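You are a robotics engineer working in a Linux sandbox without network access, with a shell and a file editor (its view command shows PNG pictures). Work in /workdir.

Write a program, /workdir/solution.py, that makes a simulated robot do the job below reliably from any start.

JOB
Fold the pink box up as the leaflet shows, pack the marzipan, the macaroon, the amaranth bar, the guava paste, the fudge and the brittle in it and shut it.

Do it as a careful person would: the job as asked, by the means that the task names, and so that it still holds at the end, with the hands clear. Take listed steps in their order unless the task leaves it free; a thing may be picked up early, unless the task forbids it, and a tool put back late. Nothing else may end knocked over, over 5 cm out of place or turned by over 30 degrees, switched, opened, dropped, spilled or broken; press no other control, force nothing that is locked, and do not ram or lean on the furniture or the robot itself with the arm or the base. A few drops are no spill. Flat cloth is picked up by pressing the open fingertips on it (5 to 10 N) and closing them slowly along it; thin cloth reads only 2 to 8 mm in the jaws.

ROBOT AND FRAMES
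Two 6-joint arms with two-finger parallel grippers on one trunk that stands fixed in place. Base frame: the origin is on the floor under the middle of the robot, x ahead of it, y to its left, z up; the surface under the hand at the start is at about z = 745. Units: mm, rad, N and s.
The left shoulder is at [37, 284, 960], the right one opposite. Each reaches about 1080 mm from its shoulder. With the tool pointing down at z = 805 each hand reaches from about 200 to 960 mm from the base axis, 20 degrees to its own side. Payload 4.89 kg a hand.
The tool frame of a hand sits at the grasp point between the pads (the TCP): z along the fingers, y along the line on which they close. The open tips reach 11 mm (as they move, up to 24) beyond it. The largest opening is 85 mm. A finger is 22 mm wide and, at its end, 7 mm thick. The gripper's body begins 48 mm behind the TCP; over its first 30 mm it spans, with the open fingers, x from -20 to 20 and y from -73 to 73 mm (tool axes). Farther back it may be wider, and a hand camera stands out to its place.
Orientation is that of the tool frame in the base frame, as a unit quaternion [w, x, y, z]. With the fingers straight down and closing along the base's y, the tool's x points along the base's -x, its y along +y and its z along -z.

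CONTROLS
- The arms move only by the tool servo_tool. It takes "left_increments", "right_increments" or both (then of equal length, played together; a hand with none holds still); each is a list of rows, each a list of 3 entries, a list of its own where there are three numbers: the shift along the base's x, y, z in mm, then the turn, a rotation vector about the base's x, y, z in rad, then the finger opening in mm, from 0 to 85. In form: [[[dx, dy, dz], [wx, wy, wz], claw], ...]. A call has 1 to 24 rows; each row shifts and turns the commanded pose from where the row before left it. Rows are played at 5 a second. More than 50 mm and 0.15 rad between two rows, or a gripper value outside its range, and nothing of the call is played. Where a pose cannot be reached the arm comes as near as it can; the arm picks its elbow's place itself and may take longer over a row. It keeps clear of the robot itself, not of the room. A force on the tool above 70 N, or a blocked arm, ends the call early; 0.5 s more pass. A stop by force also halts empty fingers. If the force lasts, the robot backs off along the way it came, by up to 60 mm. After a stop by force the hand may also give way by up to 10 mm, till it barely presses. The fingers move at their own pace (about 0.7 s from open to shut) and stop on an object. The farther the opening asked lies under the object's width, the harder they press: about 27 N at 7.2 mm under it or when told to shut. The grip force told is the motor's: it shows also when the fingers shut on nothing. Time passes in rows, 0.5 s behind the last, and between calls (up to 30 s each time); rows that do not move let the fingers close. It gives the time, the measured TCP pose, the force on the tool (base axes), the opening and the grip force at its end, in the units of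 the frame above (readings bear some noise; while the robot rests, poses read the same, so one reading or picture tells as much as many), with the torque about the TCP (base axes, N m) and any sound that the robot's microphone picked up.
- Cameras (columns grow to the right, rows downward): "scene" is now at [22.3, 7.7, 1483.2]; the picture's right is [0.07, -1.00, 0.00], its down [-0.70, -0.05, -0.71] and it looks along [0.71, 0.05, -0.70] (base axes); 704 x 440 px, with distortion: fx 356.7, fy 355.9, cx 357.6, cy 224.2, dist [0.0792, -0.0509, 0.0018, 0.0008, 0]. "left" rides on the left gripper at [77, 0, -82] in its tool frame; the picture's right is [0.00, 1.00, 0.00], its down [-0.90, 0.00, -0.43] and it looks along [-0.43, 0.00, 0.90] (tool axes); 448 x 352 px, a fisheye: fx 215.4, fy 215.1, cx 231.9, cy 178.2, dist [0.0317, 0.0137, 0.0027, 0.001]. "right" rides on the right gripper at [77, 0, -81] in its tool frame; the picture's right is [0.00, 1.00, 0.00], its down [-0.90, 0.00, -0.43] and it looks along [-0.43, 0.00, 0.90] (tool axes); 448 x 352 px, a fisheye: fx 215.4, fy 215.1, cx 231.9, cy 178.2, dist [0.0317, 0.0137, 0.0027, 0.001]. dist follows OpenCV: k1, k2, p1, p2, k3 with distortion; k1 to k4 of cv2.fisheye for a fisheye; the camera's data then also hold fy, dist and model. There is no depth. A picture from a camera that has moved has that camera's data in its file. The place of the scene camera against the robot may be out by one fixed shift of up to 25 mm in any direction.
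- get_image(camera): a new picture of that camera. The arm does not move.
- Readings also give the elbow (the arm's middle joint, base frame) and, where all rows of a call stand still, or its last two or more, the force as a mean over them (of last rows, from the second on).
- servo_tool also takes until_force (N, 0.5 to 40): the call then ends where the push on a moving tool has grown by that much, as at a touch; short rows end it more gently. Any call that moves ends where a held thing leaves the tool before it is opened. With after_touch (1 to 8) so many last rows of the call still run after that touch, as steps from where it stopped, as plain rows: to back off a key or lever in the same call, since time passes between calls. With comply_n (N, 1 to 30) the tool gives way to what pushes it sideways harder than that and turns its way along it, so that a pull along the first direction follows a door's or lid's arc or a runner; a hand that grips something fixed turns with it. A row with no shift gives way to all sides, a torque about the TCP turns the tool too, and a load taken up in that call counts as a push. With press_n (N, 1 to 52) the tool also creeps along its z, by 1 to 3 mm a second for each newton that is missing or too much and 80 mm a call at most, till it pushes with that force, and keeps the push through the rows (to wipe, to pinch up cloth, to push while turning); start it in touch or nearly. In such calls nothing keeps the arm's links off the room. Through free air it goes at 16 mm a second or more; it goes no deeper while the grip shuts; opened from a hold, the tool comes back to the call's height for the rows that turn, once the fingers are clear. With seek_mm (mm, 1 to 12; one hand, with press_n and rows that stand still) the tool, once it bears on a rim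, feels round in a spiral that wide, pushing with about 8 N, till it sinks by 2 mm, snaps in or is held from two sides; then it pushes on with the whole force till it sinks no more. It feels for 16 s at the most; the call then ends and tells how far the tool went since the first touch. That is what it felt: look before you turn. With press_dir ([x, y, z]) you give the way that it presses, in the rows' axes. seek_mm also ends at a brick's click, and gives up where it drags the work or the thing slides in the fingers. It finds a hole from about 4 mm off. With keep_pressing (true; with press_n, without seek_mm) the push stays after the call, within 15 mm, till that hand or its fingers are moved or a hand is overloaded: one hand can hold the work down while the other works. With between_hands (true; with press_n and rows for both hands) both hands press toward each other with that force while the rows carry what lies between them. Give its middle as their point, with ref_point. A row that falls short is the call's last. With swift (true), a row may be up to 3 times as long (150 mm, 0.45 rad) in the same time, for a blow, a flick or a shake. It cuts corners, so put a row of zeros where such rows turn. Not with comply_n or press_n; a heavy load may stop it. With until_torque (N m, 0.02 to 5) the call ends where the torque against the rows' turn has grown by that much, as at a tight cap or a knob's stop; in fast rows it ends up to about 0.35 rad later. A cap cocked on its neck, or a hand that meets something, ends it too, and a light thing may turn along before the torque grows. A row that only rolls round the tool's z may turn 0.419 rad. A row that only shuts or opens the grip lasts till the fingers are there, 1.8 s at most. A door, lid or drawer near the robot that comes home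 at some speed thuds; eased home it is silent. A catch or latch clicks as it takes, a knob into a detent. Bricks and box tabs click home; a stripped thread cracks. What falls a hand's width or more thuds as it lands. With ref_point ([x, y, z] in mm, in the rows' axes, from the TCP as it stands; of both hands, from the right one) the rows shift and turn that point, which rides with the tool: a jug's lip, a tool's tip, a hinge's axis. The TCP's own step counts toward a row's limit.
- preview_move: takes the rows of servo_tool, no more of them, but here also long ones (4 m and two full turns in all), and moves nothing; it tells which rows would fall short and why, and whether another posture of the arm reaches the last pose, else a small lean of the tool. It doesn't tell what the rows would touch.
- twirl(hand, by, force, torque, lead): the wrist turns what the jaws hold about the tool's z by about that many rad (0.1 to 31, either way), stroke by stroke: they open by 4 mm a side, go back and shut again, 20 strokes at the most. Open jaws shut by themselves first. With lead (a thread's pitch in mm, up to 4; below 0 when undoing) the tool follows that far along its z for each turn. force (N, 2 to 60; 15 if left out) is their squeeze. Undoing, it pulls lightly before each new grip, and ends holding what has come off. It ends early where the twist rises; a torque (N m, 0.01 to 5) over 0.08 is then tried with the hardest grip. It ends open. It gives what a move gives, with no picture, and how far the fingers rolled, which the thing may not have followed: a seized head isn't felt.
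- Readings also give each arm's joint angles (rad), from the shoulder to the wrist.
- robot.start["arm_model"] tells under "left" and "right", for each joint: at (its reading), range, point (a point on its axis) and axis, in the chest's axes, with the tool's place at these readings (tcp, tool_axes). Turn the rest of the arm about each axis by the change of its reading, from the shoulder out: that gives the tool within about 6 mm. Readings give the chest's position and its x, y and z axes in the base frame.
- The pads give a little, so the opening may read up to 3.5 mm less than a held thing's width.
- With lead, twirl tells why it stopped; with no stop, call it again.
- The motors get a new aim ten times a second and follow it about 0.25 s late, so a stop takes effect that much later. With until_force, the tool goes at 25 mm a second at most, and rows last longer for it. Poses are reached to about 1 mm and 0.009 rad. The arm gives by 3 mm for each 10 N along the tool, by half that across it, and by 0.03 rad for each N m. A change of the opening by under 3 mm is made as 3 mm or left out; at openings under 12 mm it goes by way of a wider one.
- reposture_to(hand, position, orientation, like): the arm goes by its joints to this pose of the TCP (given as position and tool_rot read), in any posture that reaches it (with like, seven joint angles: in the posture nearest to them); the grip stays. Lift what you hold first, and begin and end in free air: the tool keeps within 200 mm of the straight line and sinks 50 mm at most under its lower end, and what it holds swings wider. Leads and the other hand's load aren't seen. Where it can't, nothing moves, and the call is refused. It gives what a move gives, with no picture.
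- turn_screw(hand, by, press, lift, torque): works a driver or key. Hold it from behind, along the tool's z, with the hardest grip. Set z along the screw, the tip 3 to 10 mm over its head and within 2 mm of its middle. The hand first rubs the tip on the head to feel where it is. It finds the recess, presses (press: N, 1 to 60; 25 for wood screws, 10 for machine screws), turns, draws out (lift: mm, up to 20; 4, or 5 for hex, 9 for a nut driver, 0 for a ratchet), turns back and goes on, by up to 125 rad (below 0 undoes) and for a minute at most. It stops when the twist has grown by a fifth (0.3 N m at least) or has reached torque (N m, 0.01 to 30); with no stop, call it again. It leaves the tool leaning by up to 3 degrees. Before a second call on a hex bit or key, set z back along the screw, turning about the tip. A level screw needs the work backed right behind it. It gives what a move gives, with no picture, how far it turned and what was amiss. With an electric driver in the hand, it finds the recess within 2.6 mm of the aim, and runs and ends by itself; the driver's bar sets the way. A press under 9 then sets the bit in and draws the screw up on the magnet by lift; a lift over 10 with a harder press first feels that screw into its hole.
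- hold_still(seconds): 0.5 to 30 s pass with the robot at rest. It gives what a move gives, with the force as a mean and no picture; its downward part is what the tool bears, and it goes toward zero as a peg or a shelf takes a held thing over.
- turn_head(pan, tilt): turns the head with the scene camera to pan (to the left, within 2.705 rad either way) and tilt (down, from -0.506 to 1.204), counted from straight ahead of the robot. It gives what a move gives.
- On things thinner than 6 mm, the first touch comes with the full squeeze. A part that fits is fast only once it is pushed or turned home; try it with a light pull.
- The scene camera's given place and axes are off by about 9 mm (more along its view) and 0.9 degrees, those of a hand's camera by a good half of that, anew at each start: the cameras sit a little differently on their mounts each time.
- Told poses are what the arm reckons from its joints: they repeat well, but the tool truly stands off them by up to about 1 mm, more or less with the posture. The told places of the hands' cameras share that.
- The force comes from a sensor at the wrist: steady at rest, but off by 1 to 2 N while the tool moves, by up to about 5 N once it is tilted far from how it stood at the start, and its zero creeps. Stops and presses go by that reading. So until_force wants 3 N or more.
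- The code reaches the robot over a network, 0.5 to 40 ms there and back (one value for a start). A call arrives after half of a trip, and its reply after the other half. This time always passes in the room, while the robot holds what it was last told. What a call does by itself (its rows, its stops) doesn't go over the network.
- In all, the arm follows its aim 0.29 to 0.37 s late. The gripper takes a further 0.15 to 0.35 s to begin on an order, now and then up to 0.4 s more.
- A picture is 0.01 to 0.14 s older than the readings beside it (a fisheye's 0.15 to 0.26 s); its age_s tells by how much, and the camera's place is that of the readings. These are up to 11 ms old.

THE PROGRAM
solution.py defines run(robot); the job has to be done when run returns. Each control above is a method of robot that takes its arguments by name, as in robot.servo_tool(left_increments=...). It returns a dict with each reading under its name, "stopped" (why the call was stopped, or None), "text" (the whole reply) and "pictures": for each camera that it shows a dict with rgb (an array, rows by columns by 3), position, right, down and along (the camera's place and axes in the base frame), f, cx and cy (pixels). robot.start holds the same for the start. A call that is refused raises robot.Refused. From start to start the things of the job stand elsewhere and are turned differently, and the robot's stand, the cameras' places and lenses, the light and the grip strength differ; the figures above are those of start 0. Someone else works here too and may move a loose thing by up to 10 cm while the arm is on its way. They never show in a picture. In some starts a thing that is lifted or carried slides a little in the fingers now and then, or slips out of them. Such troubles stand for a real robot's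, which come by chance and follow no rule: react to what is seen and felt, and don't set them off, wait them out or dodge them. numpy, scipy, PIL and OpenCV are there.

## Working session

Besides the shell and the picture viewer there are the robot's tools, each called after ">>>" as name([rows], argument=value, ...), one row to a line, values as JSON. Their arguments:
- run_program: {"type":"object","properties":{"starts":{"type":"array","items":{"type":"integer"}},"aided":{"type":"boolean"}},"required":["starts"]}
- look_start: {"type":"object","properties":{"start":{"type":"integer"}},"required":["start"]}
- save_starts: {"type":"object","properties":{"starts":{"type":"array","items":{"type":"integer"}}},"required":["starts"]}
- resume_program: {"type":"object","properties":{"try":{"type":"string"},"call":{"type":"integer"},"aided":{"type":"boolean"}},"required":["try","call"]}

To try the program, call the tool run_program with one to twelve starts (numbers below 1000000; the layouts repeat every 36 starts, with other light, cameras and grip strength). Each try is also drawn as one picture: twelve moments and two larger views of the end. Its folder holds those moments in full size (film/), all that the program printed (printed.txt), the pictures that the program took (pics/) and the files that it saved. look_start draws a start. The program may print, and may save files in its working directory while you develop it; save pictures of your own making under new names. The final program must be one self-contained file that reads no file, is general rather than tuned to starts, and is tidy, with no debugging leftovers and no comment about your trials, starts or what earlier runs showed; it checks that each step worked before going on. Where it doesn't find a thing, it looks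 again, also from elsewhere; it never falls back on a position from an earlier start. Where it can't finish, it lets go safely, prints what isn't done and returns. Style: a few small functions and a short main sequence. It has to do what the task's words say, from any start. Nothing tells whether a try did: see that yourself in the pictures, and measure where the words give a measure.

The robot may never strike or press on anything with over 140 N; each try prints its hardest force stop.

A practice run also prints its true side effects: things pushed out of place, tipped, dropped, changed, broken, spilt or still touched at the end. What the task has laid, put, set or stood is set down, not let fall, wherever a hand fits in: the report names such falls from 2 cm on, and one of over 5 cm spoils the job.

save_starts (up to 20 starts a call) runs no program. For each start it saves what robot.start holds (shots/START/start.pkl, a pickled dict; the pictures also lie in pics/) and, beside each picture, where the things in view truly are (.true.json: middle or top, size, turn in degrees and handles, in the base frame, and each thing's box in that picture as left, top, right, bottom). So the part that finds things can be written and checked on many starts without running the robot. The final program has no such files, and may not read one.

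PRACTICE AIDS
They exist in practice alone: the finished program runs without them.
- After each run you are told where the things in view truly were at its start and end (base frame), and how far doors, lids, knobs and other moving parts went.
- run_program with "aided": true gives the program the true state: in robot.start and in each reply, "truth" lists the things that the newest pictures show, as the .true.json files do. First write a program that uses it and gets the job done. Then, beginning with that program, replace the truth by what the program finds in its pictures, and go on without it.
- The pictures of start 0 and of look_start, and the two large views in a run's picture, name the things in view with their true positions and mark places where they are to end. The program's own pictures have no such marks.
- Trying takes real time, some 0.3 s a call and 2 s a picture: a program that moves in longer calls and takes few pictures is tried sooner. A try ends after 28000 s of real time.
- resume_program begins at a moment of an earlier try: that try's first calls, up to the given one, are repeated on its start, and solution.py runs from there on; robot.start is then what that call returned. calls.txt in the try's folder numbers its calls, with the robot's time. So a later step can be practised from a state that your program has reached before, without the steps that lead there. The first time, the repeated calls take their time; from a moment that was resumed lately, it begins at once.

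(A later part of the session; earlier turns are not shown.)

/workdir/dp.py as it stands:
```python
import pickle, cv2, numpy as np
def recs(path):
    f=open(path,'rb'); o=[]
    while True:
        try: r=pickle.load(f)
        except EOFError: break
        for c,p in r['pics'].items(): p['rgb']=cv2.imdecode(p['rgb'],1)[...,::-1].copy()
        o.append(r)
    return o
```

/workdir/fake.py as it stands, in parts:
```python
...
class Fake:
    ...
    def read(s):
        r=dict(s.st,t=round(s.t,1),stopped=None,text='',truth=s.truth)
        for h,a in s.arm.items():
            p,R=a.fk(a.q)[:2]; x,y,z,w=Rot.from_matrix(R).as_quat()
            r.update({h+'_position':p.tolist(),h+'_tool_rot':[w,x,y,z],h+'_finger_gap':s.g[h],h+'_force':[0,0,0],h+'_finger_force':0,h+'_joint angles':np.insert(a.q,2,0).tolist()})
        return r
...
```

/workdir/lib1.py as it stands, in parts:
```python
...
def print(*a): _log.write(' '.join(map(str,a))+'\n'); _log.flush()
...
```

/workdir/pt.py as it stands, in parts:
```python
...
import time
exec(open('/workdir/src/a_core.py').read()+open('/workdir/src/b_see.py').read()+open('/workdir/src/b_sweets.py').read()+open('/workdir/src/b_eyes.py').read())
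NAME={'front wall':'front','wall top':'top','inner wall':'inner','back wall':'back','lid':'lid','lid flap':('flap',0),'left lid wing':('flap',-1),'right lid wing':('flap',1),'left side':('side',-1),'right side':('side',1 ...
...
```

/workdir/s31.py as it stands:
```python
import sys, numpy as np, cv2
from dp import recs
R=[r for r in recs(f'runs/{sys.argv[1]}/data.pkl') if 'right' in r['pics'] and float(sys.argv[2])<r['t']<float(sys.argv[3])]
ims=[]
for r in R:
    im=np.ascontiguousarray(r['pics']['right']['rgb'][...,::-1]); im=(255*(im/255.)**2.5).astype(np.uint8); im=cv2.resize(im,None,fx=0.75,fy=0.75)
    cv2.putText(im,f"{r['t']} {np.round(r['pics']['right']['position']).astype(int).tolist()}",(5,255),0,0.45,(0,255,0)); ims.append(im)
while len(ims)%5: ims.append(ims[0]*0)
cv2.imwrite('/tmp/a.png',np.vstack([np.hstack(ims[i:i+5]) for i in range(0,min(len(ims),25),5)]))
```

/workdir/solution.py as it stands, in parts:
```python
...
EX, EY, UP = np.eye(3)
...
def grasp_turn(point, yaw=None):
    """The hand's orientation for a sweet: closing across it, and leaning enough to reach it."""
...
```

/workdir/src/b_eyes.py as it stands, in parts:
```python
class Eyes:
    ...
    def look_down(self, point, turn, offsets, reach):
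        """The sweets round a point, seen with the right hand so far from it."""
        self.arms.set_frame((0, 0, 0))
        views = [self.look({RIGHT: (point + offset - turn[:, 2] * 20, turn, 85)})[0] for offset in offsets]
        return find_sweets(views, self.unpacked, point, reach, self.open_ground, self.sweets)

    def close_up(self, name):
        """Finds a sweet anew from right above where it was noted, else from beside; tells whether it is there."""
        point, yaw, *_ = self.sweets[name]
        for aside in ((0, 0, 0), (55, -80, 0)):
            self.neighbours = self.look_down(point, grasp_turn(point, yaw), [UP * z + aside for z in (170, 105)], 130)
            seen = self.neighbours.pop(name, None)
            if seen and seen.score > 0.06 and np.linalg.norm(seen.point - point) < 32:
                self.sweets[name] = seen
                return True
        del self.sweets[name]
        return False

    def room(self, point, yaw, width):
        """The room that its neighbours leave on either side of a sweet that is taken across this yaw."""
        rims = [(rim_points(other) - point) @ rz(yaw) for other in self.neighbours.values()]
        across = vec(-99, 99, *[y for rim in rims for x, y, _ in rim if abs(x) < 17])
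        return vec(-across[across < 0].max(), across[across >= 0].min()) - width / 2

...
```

```bash
cd /workdir; ./lg 043 | cut -c1-330; awk '/LOST|MISSED|sweets|grip|PULL|   at/' runs/043_start403/log.txt | cut -c1-200 | sed -n 1,50p
```

```text
== 39 L3 t=590.7 drags 3 locks 1 qu (0.71, '4.2') qmin (0.73, '410.4') | The box is folded, packed and shut.
    edge 580
   at  marz [39 -50 11] maca [-32 -49 13] amar [39 3 12] guav [-34 2 12] fudg [38 58 12] brit [-33 58 11]
    grips 39.6/7.2 42.3/17.8 34.0/17.8 30.4/1.4 28.1/18.3 32.0/18.3
== 403 L7 t=633.5 drags 2 locks 1 qu (0.51, '66.1') qmin (0.58, '633.5') | Not done (the brittle is not to be seen): packing the sweets, shutting the lid
    edge 578; 469.0 NOTE ['right hand out of reach, approached as far as the arm can: row 3 (row 3: joint 3 at; 469.0   ASTRAY right [-20.3  25.7 -22. ]; 469.0 NOTE ['right hand out of reach, approached as far as the arm can: row 1 (row 1: joint 3 at; 469.0   ASTRAY right [-15.4  16.7  29.1]; 538.2 PULL guava paste [  61. -385. 
   at  marz [38 -50 11] maca [-34 -50 13] amar [83 -320 18] guav [-34 1 12] fudg [36 56 12]
    grips 39.6/9.6 42.3/17.9 32.0/17.7 40.5/1.2 28.7/2.9 28.1/18.4
== 43 L7 t=622.3 drags 2 locks 1 qu (0.8, '48.0') qmin (0.67, '400.9') | The box is folded, packed and shut.
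    edge 580; 474.4 LOST guava paste
   at  marz [41 -49 11] maca [-31 -48 13] amar [39 4 12] guav [-33 3 12] fudg [39 58 12] brit [-32 59 11]
    grips 39.6/9.5 42.3/18.3 34.0/18.1 30.4/0.1 28.3/0.1 27.1/0.1 29.7/2.2 28.1/16.3 32.0/17.9
== 71 L35 t=593.7 drags 3 locks 1 qu (0.59, '4.1') qmin (0.75, '120.0') | The box is folded, packed and shut.
    edge 580
   at  marz [41 -53 11] maca [-32 -50 13] amar [38 2 12] guav [-34 2 12] fudg [37 57 12] brit [-34 59 11]
    grips 40.0/7.6 42.8/18.0 34.0/17.3 30.4/1.3 28.0/18.5 32.0/18.2
   sweets  | marz 0.03 e121 | maca 0.35 e6 | amar 0.04 e172 | guav 0.52 e6
   sweets  | marz 0.19 e4 | maca 0.48 e6 | guav 0.65 e6
   sweets  | marz 0.27 e5 | maca 0.47 e6 | amar 0.08 e170 | guav 0.63 e8
   sweets  | marz 0.14 e8 | maca 0.32 e2 | guav 0.36 e4
[187.5] side grip |l [-92 35 16] F[0 0 1] g3 box 679 198 y-16 lbe=86 lfe=82 ls=90 rfe=86 
   sweets  | marz 0.25 e4 | maca 0.37 e4 | amar 0.09 e142 | guav 0.65 e9 | brit 0.03 e36
   grip 39.6 9.6
   at  marz [42 -27 11]
   sweets  | maca 0.27 e3 | amar 0.00 e139 | guav 0.68 e6 | brit 0.21 e109
   grip 42.3 17.9
   at  marz [36 -30 11] maca [-38 -28 13]
   sweets  | fudg 0.61 e4
   sweets 
   sweets  | fudg 0.31 e4 | brit 0.09 e8
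   sweets  | guav 0.61 e7 | fudg 0.08 e6
   sweets 
   sweets  | amar 0.16 e103 | guav 0.54 e4
   sweets  | guav 0.59 e7 | fudg 0.06 e15
   sweets 
   sweets  | amar 0.28 e1 | guav 0.72 e1 | fudg 0.42 e3 | brit 0.45 e2
   sweets  | amar 0.07 e107 | fudg 0.20 e3
   grip 32.0 17.7
   at  marz [41 -49 11] maca [-35 -28 13] amar [90 -318 18]
   sweets  | guav 0.73 e2 | brit 0.08 e435
   PULL guava paste [  61. -385.    9.] [ 0. 13.  0.]
   grip 40.5 1.2
   LOST guava paste
   sweets  | guav 0.50 e4
   sweets  | guav 0.49 e7
   sweets  | guav 0.13 e15
   sweets  | guav 0.76 e2 | brit 0.10 e433
   grip 28.7 2.9
   at  marz [41 -49 11] maca [-32 -50 13] amar [89 -318 18] guav [-31 1 12]
   sweets  | fudg 0.02 e18
   sweets 
   sweets  | fudg 0.56 e2 | brit 0.05 e434 z0
   grip 28.1 18.4
   at  marz [38 -50 11] maca [-34 -50 13] amar [83 -320 18] guav [-34 1 12] fudg [36 56 12]
   sweets 
   sweets 
   sweets 
   sweets 
   sweets 
   sweets 
   sweets 
   sweets 
```

```bash
cd /workdir; python - <<'E'
p='/workdir/src/b_eyes.py'; s=open(p).read()
a=s.index("    def close_up"); b=s.index("    def room")
s=s[:a]+'''    def close_up(self, name, follow=True):
        """Finds a sweet anew from right above where it was noted, else from beside; tells whether it is there.
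        If it shows clearly at another place, the hand follows it there."""
        point, yaw, *_ = self.sweets[name]
        for aside in ((0, 0, 0), (55, -80, 0)):
            self.neighbours = self.look_down(point, grasp_turn(point, yaw), [UP * z + aside for z in (170, 105)], 130)
            here = [each for each, seen in self.neighbours.items() if np.linalg.norm(seen.point - point) < 32]
            seen = self.neighbours.pop(name, None)
            if seen and seen.score > (0.06 if name in here else 0.2 if follow else np.inf):
                self.sweets[name] = seen
                return name in here or self.close_up(name, False)
            if set(here) - {name}:
                break
        del self.sweets[name]
        return False

'''+s[b:]
open(p,'w').write(s)
E
./mk; python -c "import ast;ast.parse(open('solution.py').read())"
```

```text
(no output)
```

>>> run_program(starts=[403,9,28,43], aided=true)

```text
start 403: the program ran to its end; ended at 673 s after 403 calls; force stops 0; side effects: none; picture: runs/044_start403/film.png
truly, at the start (base frame, mm): pink box middle [824.0, 221.0, 746.0], turned -17.0 degrees; marzipan middle [804.0, -101.0, 762.0], turned -1.0 degrees; pink box inside top [824.0, 223.0, 748.0], turned -17.0 degrees; macaroon middle [798.0, -172.0, 764.0], turned -8.0 degrees; amaranth bar middle [882.0, -107.0, 763.0], turned 1.0 degrees; guava paste middle [876.0, -179.0, 763.0], turned -1.0 degrees; fudge middle [960.0, -114.0, 763.0], turned -8.0 degrees; brittle middle [954.0, -185.0, 762.0], turned 1.0 degrees; pink box left front ear middle [677.0, 137.0, 746.0], turned to -0.0 degrees (shut 90.0, open 0.0); pink box left side middle [712.0, 254.0, 746.0], turned to 0.0 degrees (shut 90.0,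 open 0.0); pink box front wall middle [789.0, 104.0, 746.0], turned to -0.0 degrees (shut 90.0, open 0.0); pink box wall top middle [781.0, 77.0, 746.0], turned to -0.0 degrees (shut 90.0, open 0.0); pink box inner wall middle [773.0, 50.0, 746.0], turned to 0.0 degrees (shut 90.0, open 0.0); pink box left back ear middle [747.0, 370.0, 746.0], turned to 0.0 degrees (shut 90.0, open 0.0); pink box back wall middle [858.0, 338.0, 746.0], turned to -0.0 degrees (shut 90.0, open 0.0); pink box right front ear middle [901.0, 70.0, 746.0], turned to -0.0 degrees (shut 90.0, open 0.0)
truly, at the end (base frame, mm): pink box middle [708.0, 170.0, 746.0], turned 18.0 degrees; marzipan middle [757.0, 139.0, 756.0], turned -25.0 degrees; pink box inside top [707.0, 172.0, 748.0], turned 18.0 degrees; macaroon middle [686.0, 116.0, 758.0], turned -47.0 degrees; amaranth bar middle [741.0, 187.0, 757.0], turned 15.0 degrees; guava paste middle [672.0, 165.0, 757.0], turned 16.0 degrees; fudge middle [726.0, 237.0, 757.0], turned 15.0 degrees; brittle middle [954.0, -185.0, 762.0], turned 1.0 degrees; pink box lid flap middle [621.0, 446.0, 883.0], turned to 84.1 degrees (shut 90.0, open 0.0); pink box wall top middle [736.0, 81.0, 796.0], turned to 92.6 degrees (shut 90.0, open 0.0); pink box left side middle [621.0, 142.0, 772.0], turned to 89.5 degrees (shut 90.0, open 0.0); pink box inner wall middle [735.0, 85.0, 772.0], turned to 86.5 degrees (shut 90.0, open 0.0); pink box front wall middle [737.0, 78.0, 772.0], turned to 89.4 degrees (shut 90.0, open 0.0); pink box lid middle [642.0, 379.0, 818.0], turned to -0.7 degrees (shut 90.0, open 0.0); pink box right lid wing middle [727.0, 398.0, 837.0], turned to 91.9 degrees (shut 90.0, open 0.0); pink box left lid wing middle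 [563.0, 346.0, 837.0], turned to 94.9 degrees (shut 90.0, open 0.0)
truly, parts that move: pink box left front ear turns from 90 (shut) to 0 (open) degrees: -0 at the start, -8 to 159 on the way, 89.6 at the end; pink box left side turns from 90 (shut) to 0 (open) degrees: 0 at the start, 0 to 138.4 on the way, 89.5 at the end; pink box front wall turns from 90 (shut) to 0 (open) degrees: -0 at the start, -0 to 91.4 on the way, 89.4 at the end; pink box wall top turns from 90 (shut) to 0 (open) degrees: -0 at the start, -0.1 to 94.2 on the way, 92.6 at the end; pink box inner wall turns from 90 (shut) to 0 (open) degrees: 0 at the start, 0 to 110.4 on the way, 86.5 at the end; pink box left back ear turns from 90 (shut) to 0 (open) degrees: 0 at the start, -7.9 to 160.2 on the way, 84.3 at the end; pink box back wall turns from 90 (shut) to 0 (open) degrees: -0 at the start, -0.2 to 30.9 on the way, 30.9 at the end; pink box right front ear turns from 90 (shut) to 0 (open) degrees: -0 at the start, -9.2 to 158.1 on the way, 89.6 at the end
Not done (the brittle is not to be seen): packing the sweets, shutting the lid

start 9: the program ran to its end; ended at 577 s after 311 calls; force stops 0; side effects: none; picture: runs/044_start9/film.png
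truly, at the start (base frame, mm): pink box middle [838.0, 219.0, 746.0], turned -17.0 degrees; marzipan middle [742.0, -111.0, 762.0], turned 13.0 degrees; pink box inside top [839.0, 221.0, 748.0], turned -17.0 degrees; macaroon middle [754.0, -182.0, 764.0], turned 6.0 degrees; amaranth bar middle [819.0, -99.0, 763.0], turned 15.0 degrees; guava paste middle [831.0, -170.0, 763.0], turned 13.0 degrees; fudge middle [896.0, -86.0, 763.0], turned 6.0 degrees; brittle middle [908.0, -157.0, 762.0], turned 15.0 degrees; pink box left side middle [726.0, 253.0, 746.0], turned to 0.0 degrees (shut 90.0, open 0.0); pink box left back ear middle [761.0, 369.0, 746.0], turned to 0.0 degrees (shut 90.0, open 0.0); pink box left front ear middle [692.0, 135.0, 746.0], turned to -0.0 degrees (shut 90.0, open 0.0); pink box back wall middle [873.0, 336.0, 746.0], turned to -0.0 degrees (shut 90.0, open 0.0); pink box left lid wing middle [805.0, 481.0, 746.0], turned to 0.0 degrees (shut 90.0, open 0.0); pink box front wall middle [804.0, 103.0, 746.0], turned to -0.0 degrees (shut 90.0, open 0.0); pink box wall top middle [795.0, 75.0, 746.0], turned to -0.0 degrees (shut 90.0, open 0.0); pink box inner wall middle [788.0, 49.0, 746.0], turned to 0.0 degrees (shut 90.0, open 0.0)
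truly, at the end (base frame, mm): pink box middle [754.0, 175.0, 746.0], turned 22.0 degrees; pink box wall top middle [789.0, 88.0, 796.0], turned to 94.7 degrees (shut 90.0, open 0.0); pink box front wall middle [791.0, 85.0, 772.0], turned to 89.5 degrees (shut 90.0, open 0.0); pink box lid flap middle [786.0, 96.0, 780.0], turned to 88.1 degrees (shut 90.0, open 0.0); pink box inner wall middle [788.0, 92.0, 771.0], turned to 84.5 degrees (shut 90.0, open 0.0); sweets board middle [825.0, -134.0, 749.0], turned -81.0 degrees; pink box lid middle [752.0, 182.0, 799.0], turned to 91.3 degrees (shut 90.0, open 0.0); pink box left lid wing middle [674.0, 146.0, 779.0], turned to 94.4 degrees (shut 90.0, open 0.0); pink box left side middle [670.0, 141.0, 772.0], turned to 90.3 degrees (shut 90.0, open 0.0); pink box right side middle [840.0, 209.0, 772.0], turned to 89.8 degrees (shut 90.0, open 0.0); pink box back wall middle [718.0, 266.0, 772.0], turned to 87.4 degrees (shut 90.0, open 0.0); box leaflet middle [1139.0, 184.0, 878.0], turned -89.0 degrees; teal t-shirt middle [1026.0, -362.0, 781.0], its own corners (two of the hem, then the upper outer ends) [[1031.0, -441.0, 750.0], [1022.0, -369.0, 750.0], [1124.0, -313.0, 750.0], [949.0, -417.0, 750.0]], the middle of its top edge [1049.0, -278.0, 754.0], 21% lying open; washing tray middle [1035.0, -365.0, 775.0], turned 0.0 degrees
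truly, parts that move: pink box left side turns from 90 (shut) to 0 (open) degrees: 0 at the start, 0 to 138.1 on the way, 90.3 at the end; pink box left back ear turns from 90 (shut) to 0 (open) degrees: 0 at the start, -7.3 to 162.2 on the way, 85.7 at the end; pink box left front ear turns from 90 (shut) to 0 (open) degrees: -0 at the start, -7.4 to 157.4 on the way, 89.6 at the end; pink box back wall turns from 90 (shut) to 0 (open) degrees: -0 at the start, -0.1 to 87.4 on the way, 87.4 at the end; pink box left lid wing turns from 90 (shut) to 0 (open) degrees: 0 at the start, 0 to 165.2 on the way, 94.4 at the end; pink box front wall turns from 90 (shut) to 0 (open) degrees: -0 at the start, -0 to 91.3 on the way, 89.5 at the end; pink box wall top turns from 90 (shut) to 0 (open) degrees: -0 at the start, -0.1 to 96.2 on the way, 94.7 at the end; pink box inner wall turns from 90 (shut) to 0 (open) degrees: 0 at the start, 0 to 109.9 on the way, 84.5 at the end
The box is folded, packed and shut.

start 28: the program ran to its end; ended at 622 s after 329 calls; force stops 0; side effects: none; picture: runs/044_start28/film.png
truly, at the start (base frame, mm): pink box middle [791.0, 246.0, 746.0], turned 11.0 degrees; marzipan middle [775.0, -41.0, 762.0], turned -76.0 degrees; pink box inside top [790.0, 248.0, 748.0], turned 11.0 degrees; macaroon middle [704.0, -54.0, 764.0], turned -83.0 degrees; amaranth bar middle [789.0, -117.0, 763.0], turned -74.0 degrees; guava paste middle [719.0, -131.0, 763.0], turned -76.0 degrees; fudge middle [804.0, -194.0, 763.0], turned -83.0 degrees; brittle middle [733.0, -207.0, 762.0], turned -74.0 degrees; pink box back wall middle [767.0, 366.0, 746.0], turned to -0.0 degrees (shut 90.0, open 0.0); pink box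 left back ear middle [652.0, 342.0, 746.0], turned to 0.0 degrees (shut 90.0, open 0.0); pink box left side middle [676.0, 223.0, 746.0], turned to 0.0 degrees (shut 90.0, open 0.0); pink box lid middle [743.0, 480.0, 746.0], turned to 0.0 degrees (shut 90.0, open 0.0); pink box left lid wing middle [638.0, 462.0, 746.0], turned to 0.0 degrees (shut 90.0, open 0.0); pink box right back ear middle [881.0, 388.0, 746.0], turned to 0.0 degrees (shut 90.0, open 0.0); pink box right side middle [905.0, 269.0, 746.0], turned to -0.0 degrees (shut 90.0, open 0.0); pink box right lid wing middle [847.0, 504.0, 746.0], turned to 0.0 degrees (shut 90.0, open 0.0)
truly, at the end (base frame, mm): pink box middle [751.0, 174.0, 746.0], turned 23.0 degrees; pink box wall top middle [788.0, 88.0, 796.0], turned to 92.3 degrees (shut 90.0, open 0.0); pink box front wall middle [789.0, 85.0, 772.0], turned to 89.4 degrees (shut 90.0, open 0.0); pink box lid flap middle [784.0, 95.0, 778.0], turned to 87.7 degrees (shut 90.0, open 0.0); pink box inner wall middle [786.0, 91.0, 772.0], turned to 86.8 degrees (shut 90.0, open 0.0); sweets board middle [754.0, -124.0, 749.0], turned -169.0 degrees; pink box lid middle [748.0, 180.0, 798.0], turned to 91.8 degrees (shut 90.0, open 0.0); pink box left lid wing middle [670.0, 143.0, 778.0], turned to 92.8 degrees (shut 90.0, open 0.0); pink box left side middle [666.0, 138.0, 772.0], turned to 89.4 degrees (shut 90.0, open 0.0); pink box right side middle [835.0, 210.0, 772.0], turned to 89.4 degrees (shut 90.0, open 0.0); pink box back wall middle [712.0, 264.0, 772.0], turned to 87.4 degrees (shut 90.0, open 0.0); teal t-shirt middle [1026.0, -312.0, 781.0], its own corners (two of the hem, then the upper outer ends) [[1031.0, -391.0, 750.0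], [1022.0, -319.0, 750.0], [1124.0, -263.0, 750.0], [949.0, -367.0, 750.0]], the middle of its top edge [1049.0, -228.0, 754.0], 21% lying open; box leaflet middle [1112.0, 222.0, 878.0], turned -88.0 degrees; washing tray middle [1035.0, -315.0, 775.0], turned 0.0 degrees
truly, parts that move: pink box back wall turns from 90 (shut) to 0 (open) degrees: -0 at the start, -0.2 to 87.4 on the way, 87.4 at the end; pink box left back ear turns from 90 (shut) to 0 (open) degrees: 0 at the start, -6.3 to 159.5 on the way, 84.1 at the end; pink box left side turns from 90 (shut) to 0 (open) degrees: 0 at the start, 0 to 137.7 on the way, 89.4 at the end; pink box lid turns from 90 (shut) to 0 (open) degrees: 0 at the start, -0.7 to 91.8 on the way, 91.8 at the end; pink box left lid wing turns from 90 (shut) to 0 (open) degrees: 0 at the start, 0 to 164 on the way, 92.8 at the end; pink box right back ear turns from 90 (shut) to 0 (open) degrees: 0 at the start, -3.6 to 161.6 on the way, 84.7 at the end; pink box right side turns from 90 (shut) to 0 (open) degrees: -0 at the start, -0 to 136.3 on the way, 89.4 at the end; pink box right lid wing turns from 90 (shut) to 0 (open) degrees: 0 at the start, 0 to 164.6 on the way, 93.3 at the end
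The box is folded, packed and shut.

start 43: the program ran to its end; ended at 701 s after 403 calls; force stops 0; side effects: none; picture: runs/044_start43/film.png
truly, at the start (base frame, mm): pink box middle [824.0, 221.0, 746.0], turned -17.0 degrees; marzipan middle [804.0, -101.0, 762.0], turned -1.0 degrees; pink box inside top [824.0, 223.0, 748.0], turned -17.0 degrees; macaroon middle [798.0, -172.0, 764.0], turned -8.0 degrees; amaranth bar middle [882.0, -107.0, 763.0], turned 1.0 degrees; guava paste middle [876.0, -179.0, 763.0], turned -1.0 degrees; fudge middle [960.0, -114.0, 763.0], turned -8.0 degrees; brittle middle [954.0, -185.0, 762.0], turned 1.0 degrees; pink box left front ear middle [677.0, 137.0, 746.0], turned to -0.0 degrees (shut 90.0, open 0.0); pink box left side middle [712.0, 254.0, 746.0], turned to 0.0 degrees (shut 90.0, open 0.0); pink box wall top middle [781.0, 77.0, 746.0], turned to -0.0 degrees (shut 90.0, open 0.0); pink box front wall middle [789.0, 104.0, 746.0], turned to -0.0 degrees (shut 90.0, open 0.0); pink box inner wall middle [773.0, 50.0, 746.0], turned to 0.0 degrees (shut 90.0, open 0.0); pink box left back ear middle [747.0, 370.0, 746.0], turned to 0.0 degrees (shut 90.0, open 0.0); sweets board middle [879.0, -143.0, 749.0], turned -95.0 degrees
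truly, at the end (base frame, mm): pink box middle [705.0, 174.0, 746.0], turned 17.0 degrees; pink box wall top middle [732.0, 84.0, 796.0], turned to 93.5 degrees (shut 90.0, open 0.0); pink box front wall middle [733.0, 81.0, 772.0], turned to 89.4 degrees (shut 90.0, open 0.0); pink box lid flap middle [729.0, 92.0, 779.0], turned to 87.9 degrees (shut 90.0, open 0.0); pink box inner wall middle [731.0, 88.0, 771.0], turned to 85.7 degrees (shut 90.0, open 0.0); pink box lid middle [703.0, 180.0, 798.0], turned to 91.6 degrees (shut 90.0, open 0.0); pink box left lid wing middle [622.0, 152.0, 778.0], turned to 93.1 degrees (shut 90.0, open 0.0); pink box left side middle [617.0, 147.0, 772.0], turned to 89.6 degrees (shut 90.0, open 0.0); sweets board middle [879.0, -143.0, 749.0], turned -95.0 degrees; pink box right side middle [793.0, 200.0, 772.0], turned to 89.6 degrees (shut 90.0, open 0.0); pink box back wall middle [677.0, 267.0, 772.0], turned to 87.4 degrees (shut 90.0, open 0.0); teal t-shirt middle [976.0, -362.0, 781.0], its own corners (two of the hem, then the upper outer ends) [[981.0, -441.0, 750.0], [972.0, -369.0, 750.0], [1074.0, -313.0, 750.0], [899.0, -417.0, 750.0]], the middle of its top edge [999.0, -278.0, 754.0], 21% lying open
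truly, parts that move: pink box left front ear turns from 90 (shut) to 0 (open) degrees: -0 at the start, -6.2 to 158.7 on the way, 89.6 at the end; pink box left side turns from 90 (shut) to 0 (open) degrees: 0 at the start, 0 to 137.6 on the way, 89.6 at the end; pink box wall top turns from 90 (shut) to 0 (open) degrees: -0 at the start, -0.2 to 97.2 on the way, 93.5 at the end; pink box front wall turns from 90 (shut) to 0 (open) degrees: -0 at the start, -0 to 91.4 on the way, 89.4 at the end; pink box inner wall turns from 90 (shut) to 0 (open) degrees: 0 at the start, 0 to 109.2 on the way, 85.7 at the end; pink box left back ear turns from 90 (shut) to 0 (open) degrees: 0 at the start, -6.2 to 163 on the way, 87.4 at the end; pink box back wall turns from 90 (shut) to 0 (open) degrees: -0 at the start, -0.2 to 87.4 on the way, 87.4 at the end; pink box lid turns from 90 (shut) to 0 (open) degrees: 0 at the start, -0.7 to 91.6 on the way, 91.6 at the end
The box is folded, packed and shut.
```

```bash
cd /workdir; ./lg 044 | cut -c1-330; for r in 403 43; do echo "-- $r"; awk '/LOST|MISSED|sweets|grip|PULL|   at/' runs/044_start$r/log.txt | cut -c1-170 | sed -n 1,70p; done
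```

```text
== 28 L28 t=621.9 drags 4 locks 1 qu (0.83, '47.9') qmin (0.79, '437.6') | The box is folded, packed and shut.
    edge 632
   at  marz [43 -50 11] maca [-31 -49 13] amar [38 4 12] guav [-34 3 12] fudg [40 56 12] brit [-33 57 11]
    grips 40.2/8.4 42.9/18.8 33.9/19.1 30.4/1.0 28.9/1.3 28.5/18.1 32.0/19.5
== 403 L7 t=631.7 drags 2 locks 1 qu (0.51, '62.9') qmin (0.67, '600.7') | Not done (the brittle is not to be seen): packing the sweets, shutting the lid
    edge 578; 435.7 touched 5.268648872969392; 459.6 NOTE ['right hand out of reach, approached as far as the arm can: row 2 (row 2: joint 3 at; 459.6   ASTRAY right [-24.3  32.8 -27.3]; 526.7   ASTRAY right [-0.7  1.4  4.4]; 534.3 PULL guava paste [  70. -383.    9.] [ 0. 13.  0.]; 534.3 LOST guava paste; 600.7 err[-3.5  0.8 -2
   at  marz [37 -48 11] maca [-38 -48 13] amar [36 3 12] guav [-37 3 12] fudg [36 55 12]
    grips 39.6/9.5 42.8/17.8 34.0/18.8 38.8/2.3 29.9/0.5 29.2/2.2 28.4/18.8
== 43 L7 t=701.1 drags 3 locks 1 qu (0.78, '46.7') qmin (0.7, '499.5') | The box is folded, packed and shut.
    edge 580; 442.7 LOST macaroon; 463.7 LOST macaroon; 499.5 LOST macaroon; 537.0 touched 7.790110574562631; 591.0   ASTRAY right [-1.   0.4  3.9]
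   at  marz [40 -47 11] maca [-28 -49 13] amar [39 5 12] guav [-33 3 12] fudg [39 59 12] brit [-33 60 11]
    grips 39.6/9.8 42.3/18.5 38.9/0.0 38.4/1.2 38.9/0.0 37.5/0.3 36.8/2.2 39.6/0.3 39.6/17.8 34.0/18.2 29.7/2.2 28.3/18.4 32.0/18.6
== 9 L9 t=577.1 drags 2 locks 1 qu (0.57, '40.4') qmin (0.72, '143.4') | The box is folded, packed and shut.
    edge 630
   at  marz [40 -49 11] maca [-29 -47 13] amar [37 5 12] guav [-34 4 12] fudg [38 57 12] brit [-37 58 11]
    grips 39.6/8.8 42.4/18.3 34.0/18.9 29.2/2.3 28.1/18.6 31.9/18.2
-- 403
   sweets  | marz 0.03 e121 | maca 0.34 e6 | amar 0.03 e171 | guav 0.50 e6
   sweets  | marz 0.20 e121 | maca 0.48 e6 | guav 0.65 e6
   sweets  | marz 0.23 e121 | maca 0.47 e6 | guav 0.63 e8
   sweets  | marz 0.02 e8 | maca 0.30 e2 | guav 0.34 e4
[180.2] side grip |l [-91 35 16] F[0 0 0] g3 box 681 198 y-17 lbe=84 lfe=84 ls=90 rfe=83 
   sweets  | marz 0.24 e4 | maca 0.35 e4 | amar 0.09 e151 | guav 0.62 e9 | brit 0.07 e36
   grip 39.6 9.5
   at  marz [41 -27 11]
   sweets  | maca 0.36 e2 | amar 0.03 e140 | guav 0.67 e6 | brit 0.19 e109
   grip 42.8 17.8
   at  marz [40 -28 11] maca [-35 -28 13]
   sweets  | fudg 0.48 e4
   sweets 
   sweets  | fudg 0.23 e3
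   sweets  | guav 0.64 e7 | fudg 0.08 e6
   sweets 
   sweets  | amar 0.16 e103 | guav 0.55 e2 | fudg 0.04 e4
   sweets  | guav 0.61 e7
   sweets 
   sweets  | amar 0.28 e3 | guav 0.75 e1 | fudg 0.41 e3 | brit 0.44 e2
   sweets  | amar 0.03 e2 | guav 0.70 e5 | fudg 0.19 e4
   sweets  | amar 0.42 e4 | guav 0.78 e1 | fudg 0.41 e3 | brit 0.43 e4
   grip 34.0 18.8
   at  marz [42 -44 11] maca [-35 -27 13] amar [40 6 12]
   sweets  | guav 0.75 e2 | brit 0.11 e102
   PULL guava paste [  70. -383.    9.] [ 0. 13.  0.]
   grip 38.8 2.3
   LOST guava paste
   sweets  | guav 0.51 e4
   sweets  | guav 0.46 e9
   sweets  | guav 0.11 e15
   sweets  | guav 0.73 e2 | fudg 0.06 e4 | brit 0.12 e103
   grip 29.9 0.5
   grip 29.2 2.2
   at  marz [42 -45 11] maca [-32 -48 13] amar [40 6 12] guav [-33 3 12]
   sweets  | fudg 0.08 e12
   sweets 
   sweets  | fudg 0.59 e2 | brit 0.20 e5
   grip 28.4 18.8
   at  marz [37 -48 11] maca [-38 -48 13] amar [36 3 12] guav [-37 3 12] fudg [36 55 12]
   sweets 
   sweets 
   sweets 
   sweets 
   sweets 
   sweets 
   sweets 
   sweets 
-- 43
   sweets  | marz 0.42 e4 | maca 0.59 e4 | amar 0.41 e3 | guav 0.38 e3 | fudg 0.44 e3 | brit 0.21 e4
   sweets  | marz 0.57 e4 | maca 0.58 e6 | amar 0.34 e6 | guav 0.47 e2 | fudg 0.36 e4 | brit 0.27 e6
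[180.3] side grip |l [-92 35 16] F[0 0 0] g3 box 687 192 y-15 lbe=87 lfe=84 ls=90 rfe=82 
   sweets  | marz 0.64 e1 | maca 0.72 e4 | amar 0.53 e2 | guav 0.60 e7 | brit 0.05 e174
   grip 39.6 9.8
   at  marz [38 -27 11]
   sweets  | maca 0.76 e4 | amar 0.46 e4 | guav 0.58 e4 | brit 0.12 e109
   grip 42.3 18.5
   LOST macaroon
   sweets  | maca 0.44 e4 | amar 0.38 e2 | guav 0.55 e8 | fudg 0.36 e10 | brit 0.27 e18
   sweets  | maca 0.40 e3 | amar 0.40 e4 | guav 0.48 e9 | fudg 0.38 e16 | brit 0.13 e32
   sweets  | maca 0.36 e5 | amar 0.40 e7 | fudg 0.25 e18
   sweets  | maca 0.52 e3 | amar 0.39 e22 | guav 0.49 e14 | brit 0.08 e179
   grip 38.9 0.0
   grip 38.4 1.2
   LOST macaroon
   sweets  | maca 0.37 e4 | amar 0.24 e4 | guav 0.53 e20 | fudg 0.13 e32 | brit 0.31 e24
   sweets  | maca 0.33 e5 | amar 0.38 e6 | fudg 0.18 e34
   sweets  | maca 0.51 e4 | amar 0.33 e22 | guav 0.54 e18 | brit 0.02 e179
   grip 38.9 0.0
   grip 37.5 0.3
   grip 36.8 2.2
   LOST macaroon
   sweets  | maca 0.40 e3 | amar 0.27 e20 | guav 0.46 e12 | fudg 0.24 e18 | brit 0.26 e24
   sweets  | maca 0.35 e5 | amar 0.42 e7 | fudg 0.19 e25
   sweets  | maca 0.50 e3 | amar 0.36 e22 | guav 0.43 e14
   grip 39.6 0.3
   grip 39.6 17.8
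   at  marz [38 -28 11] maca [-30 -26 13]
   sweets  | amar 0.57 e2 | guav 0.54 e2 | fudg 0.61 e2 | brit 0.43 e5
   grip 34.0 18.2
   at  marz [39 -48 11] maca [-31 -26 13] amar [39 5 12]
   sweets  | guav 0.58 e2 | fudg 0.56 e4 | brit 0.41 e2
   grip 29.7 2.2
   at  marz [39 -48 11] maca [-29 -50 13] amar [39 5 12] guav [-33 3 12]
   sweets  | fudg 0.71 e2 | brit 0.54 e4
   grip 28.3 18.4
   at  marz [39 -48 11] maca [-29 -50 13] amar [39 5 12] guav [-33 3 12] fudg [39 59 12]
   sweets  | brit 0.43 e2
   grip 32.0 18.6
   at  marz [40 -47 11] maca [-28 -49 13] amar [39 5 12] guav [-33 3 12] fudg [39 59 12] brit [-33 60 11]
```

```bash
cd /workdir; awk '/down marzipan/{p=1} /down amaranth/{p=0} p' runs/044_start43/log.txt | grep -v sweets | cut -c1-200; python - <<'E'
from dp import recs
import numpy as np, cv2
R=[r for r in recs('runs/044_start43/data.pkl') if 'right' in r['pics'] and 425<r['t']<545]
for r in R: t=r['truth']['macaroon']; print(r['t'],t['centre'],t['tilt'],t['yaw'],t.get('size'),t['t'])
E
python s31.py 044_start43 425 545
```

```text
[438.3] down marzipan |r [37 -28 9] F[-1 1 2] g40 box 707 168 y18 fw=89 iw=86 lfe=90 ls=90 rbe=85 rfe=90 rs=90 wt=94 
[442.7] LOOK [708.5 171.9  17.3] q0.73 err [ 1.5  3.9 -0.7] box 707 168 y18 fw=89 iw=86 lfe=90 ls=90 lf=84 rfe=90 rs=90 wt=94 
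   at  marz [38 -27 11]
   room [45. 78.]
   turned by 0
   grip 42.3 18.5
   STOPPED stopped in row 5 (right hand): the held thing left the tool; the commanded pose is now the
   LOST macaroon
[463.7] LOOK [708.6 172.3  17.3] q0.71 err [ 1.6  4.3 -0.7] box 707 168 y18 fw=89 iw=86 lfe=90 ls=90 lf=84 rfe=90 rs=90 wt=94 
   room [78. 78.]
   turned by 0
   grip 38.9 0.0
   grip 38.4 1.2
   LOST macaroon
[499.5] LOOK [708.6 172.1  17.5] q0.70 err [ 1.6  4.1 -0.5] box 707 168 y18 fw=89 iw=86 lfe=90 ls=90 lf=84 rfe=90 rs=90 wt=94 
   room [78. 78.]
   turned by 0
   grip 38.9 0.0
   STOPPED stopped in row 1 (right hand): the held thing left the tool; the commanded pose is now the
   grip 37.5 0.3
   STOPPED stopped in row 1 (right hand): the held thing left the tool; the commanded pose is now the
   grip 36.8 2.2
   LOST macaroon
[537.0] LOOK [708.5 172.6  17.3] q0.72 err [ 1.5  4.6 -0.7] box 707 168 y18 fw=89 iw=86 lfe=90 ls=90 lf=84 rfe=90 rs=90 wt=94 
   room [78. 78.]
   turned by 0
   grip 39.6 0.3
   grip 39.6 17.8
   STOPPED stopped in row 4 (right hand): the force on the tool changed by as much as was asked; the 
   touched 7.790110574562631
[566.1] down macaroon |r [-34 -27 18] F[-1 1 1] g40 box 707 168 y18 fw=89 iw=86 lbe=87 lfe=90 ls=90 rfe=90 rs=90 wt=94 
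[570.5] LOOK [708.2 172.1  17.4] q0.71 err [ 1.2  4.1 -0.6] box 707 168 y18 fw=89 iw=86 lfe=90 ls=90 lf=84 rfe=90 rs=90 wt=94 
   at  marz [38 -28 11] maca [-30 -26 13]
   room [37. 82.] [25. 74.]
   grip 34.0 18.2
442.7 [798.0, -172.0, 764.0] 0 -8.0 [43.0, 43.0, 20.0] None
445.7 [798.0, -172.0, 764.0] 0 -8.0 [43.0, 43.0, 20.0] None
447.2 [798.0, -172.0, 764.0] 0 -8.0 [43.0, 43.0, 20.0] None
463.7 [751.0, -98.0, 760.0] 15 -13.0 [43.0, 43.0, 20.0] None
466.9 [751.0, -98.0, 760.0] 15 -13.0 [43.0, 43.0, 20.0] None
468.7 [751.0, -98.0, 760.0] 15 -13.0 [43.0, 43.0, 20.0] None
471.4 [751.0, -98.0, 760.0] 15 -13.0 [43.0, 43.0, 20.0] None
473.1 [751.0, -98.0, 760.0] 15 -13.0 [43.0, 43.0, 20.0] None
476.0 [751.0, -98.0, 760.0] 15 -13.0 [43.0, 43.0, 20.0] None
477.7 [751.0, -98.0, 760.0] 15 -13.0 [43.0, 43.0, 20.0] None
481.2 [751.0, -98.0, 760.0] 15 -13.0 [43.0, 43.0, 20.0] None
482.7 [751.0, -98.0, 760.0] 15 -13.0 [43.0, 43.0, 20.0] None
499.5 [750.0, -95.0, 760.0] 14 -13.0 [43.0, 43.0, 20.0] None
502.5 [750.0, -95.0, 760.0] 14 -13.0 [43.0, 43.0, 20.0] None
504.3 [750.0, -95.0, 760.0] 14 -13.0 [43.0, 43.0, 20.0] None
507.1 [750.0, -95.0, 760.0] 14 -13.0 [43.0, 43.0, 20.0] None
508.8 [750.0, -95.0, 760.0] 14 -13.0 [43.0, 43.0, 20.0] None
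512.3 [750.0, -95.0, 760.0] 14 -13.0 [43.0, 43.0, 20.0] None
513.8 [750.0, -95.0, 760.0] 14 -13.0 [43.0, 43.0, 20.0] None
537.0 [753.0, -91.0, 760.0] 16 -13.0 [43.0, 43.0, 20.0] None
540.0 [753.0, -91.0, 760.0] 16 -13.0 [43.0, 43.0, 20.0] None
541.8 [753.0, -91.0, 760.0] 16 -13.0 [43.0, 43.0, 20.0] None
544.5 [753.0, -91.0, 760.0] 16 -13.0 [43.0, 43.0, 20.0] None
```

View /tmp/a.png

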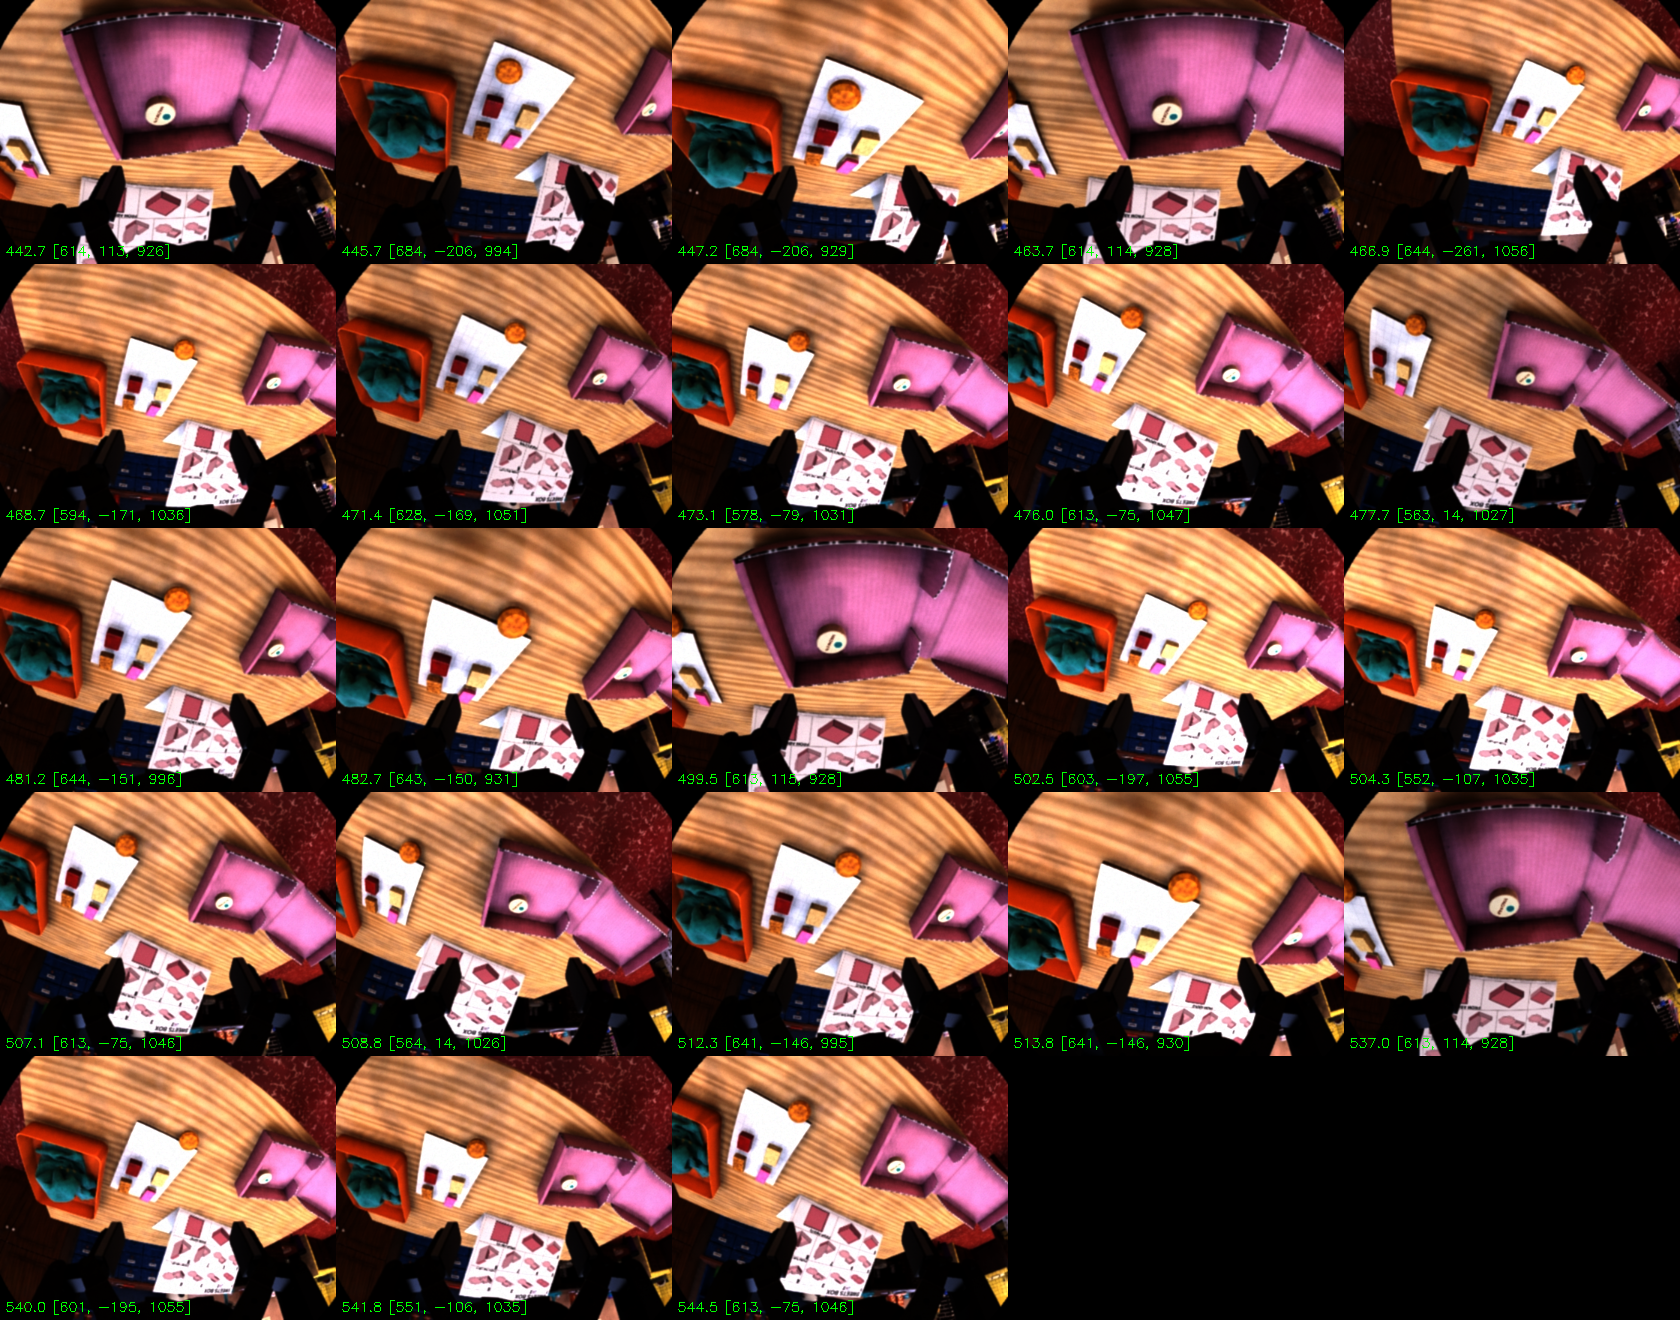

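```bash
cd /workdir; cat src/x_near.py; grep -n "" runs/044_start43/calls.txt | awk -F: '$1>255 && $1<275' | cut -c1-160; head -3 runs/044_start403/calls.txt | cut -c1-200
```

```text
def true_sighting(name):
    t=TRUTH[name]; l=SWEETS[name]
    return Sighting(vec(*t['centre'][:2],9),None if l.length==l.width else t['yaw'],l,1)
def near_test(arms,eyes):
    """dev: shifts a sweet next to a neighbour by hand, then picks it with the real code"""
    rng=np.random.default_rng(START)
    eyes.survey(); eyes.check(drag_spots(arms, 0, 140, 85)); slide_blank(arms, eyes, (12, 25, 6)); eyes.calibrate()
    arms.go(LEFT,(vec(0,300,250),None))
    eyes.open_ground=lambda points: points[...,0]>eyes.edge
    eyes.in_box=lambda p: vec(0,-300,0)
    for name in SWEETS:
        eyes.sweet(name,False); s=true_sighting(name); home=s.point
        others={n:true_sighting(n) for n in SWEETS if n!=name}
        best=heading(s.point[:2]-SHOULDER[RIGHT]) if s.yaw is None else s.yaw
        eyes.neighbours=others; room=eyes.room(s.point,best,s.look.width); side=int(room.argmin()); g=rng.uniform(5,17)
        if room[side]>65: say('skip',name); continue
        pull_clear(arms,s,PACKING[name][0],best+90,rz(best)@EY*(room[side]-g)*(2*side-1)); arms.let_go(RIGHT,130)
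        for again in range(4):
            hang=pick(arms,eyes,name,again>0)
            if hang is not None: break
            say('   LOST',name); arms.let_go(RIGHT,130)
        absorb(arms.robot.get_image(camera='right'))
        say('RESULT',name,'gap %.0f'%g,'tries',again+1,'held',hang is not None,'others moved',[round(np.linalg.norm(true_sighting(n).point-o.point)) for n,o in others.items()])
        if hang is not None:
            arms.shift(RIGHT,vec(*(home-eyes.sweets[name].point)[:2],0)); arms.shift(RIGHT,-UP*35,until_force=4); arms.grip(RIGHT,s.look.width+8); arms.shift(RIGHT,UP*90)
            eyes.sweets[name]=eyes.sweets[name]._replace(point=home)
STEPS={'test':near_test}
256:256 488.0 s servo_tool
257:257 489.2 s servo_tool
258:258 490.5 s servo_tool
259:259 491.6 s servo_tool
260:260 492.6 s hold_still
261:261 493.7 s hold_still
262:262 495.1 s servo_tool
263:263 496.2 s servo_tool
264:264 497.2 s hold_still
265:265 499.5 s servo_tool
266:266 499.5 s get_image
267:267 502.5 s servo_tool
268:268 502.6 s get_image
269:269 504.3 s servo_tool
270:270 504.3 s get_image
271:271 507.1 s servo_tool
272:272 507.1 s get_image
273:273 508.8 s servo_tool
274:274 508.9 s get_image
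1 2.4 s servo_tool
2 2.4 s get_image
3 2.4 s get_image
```

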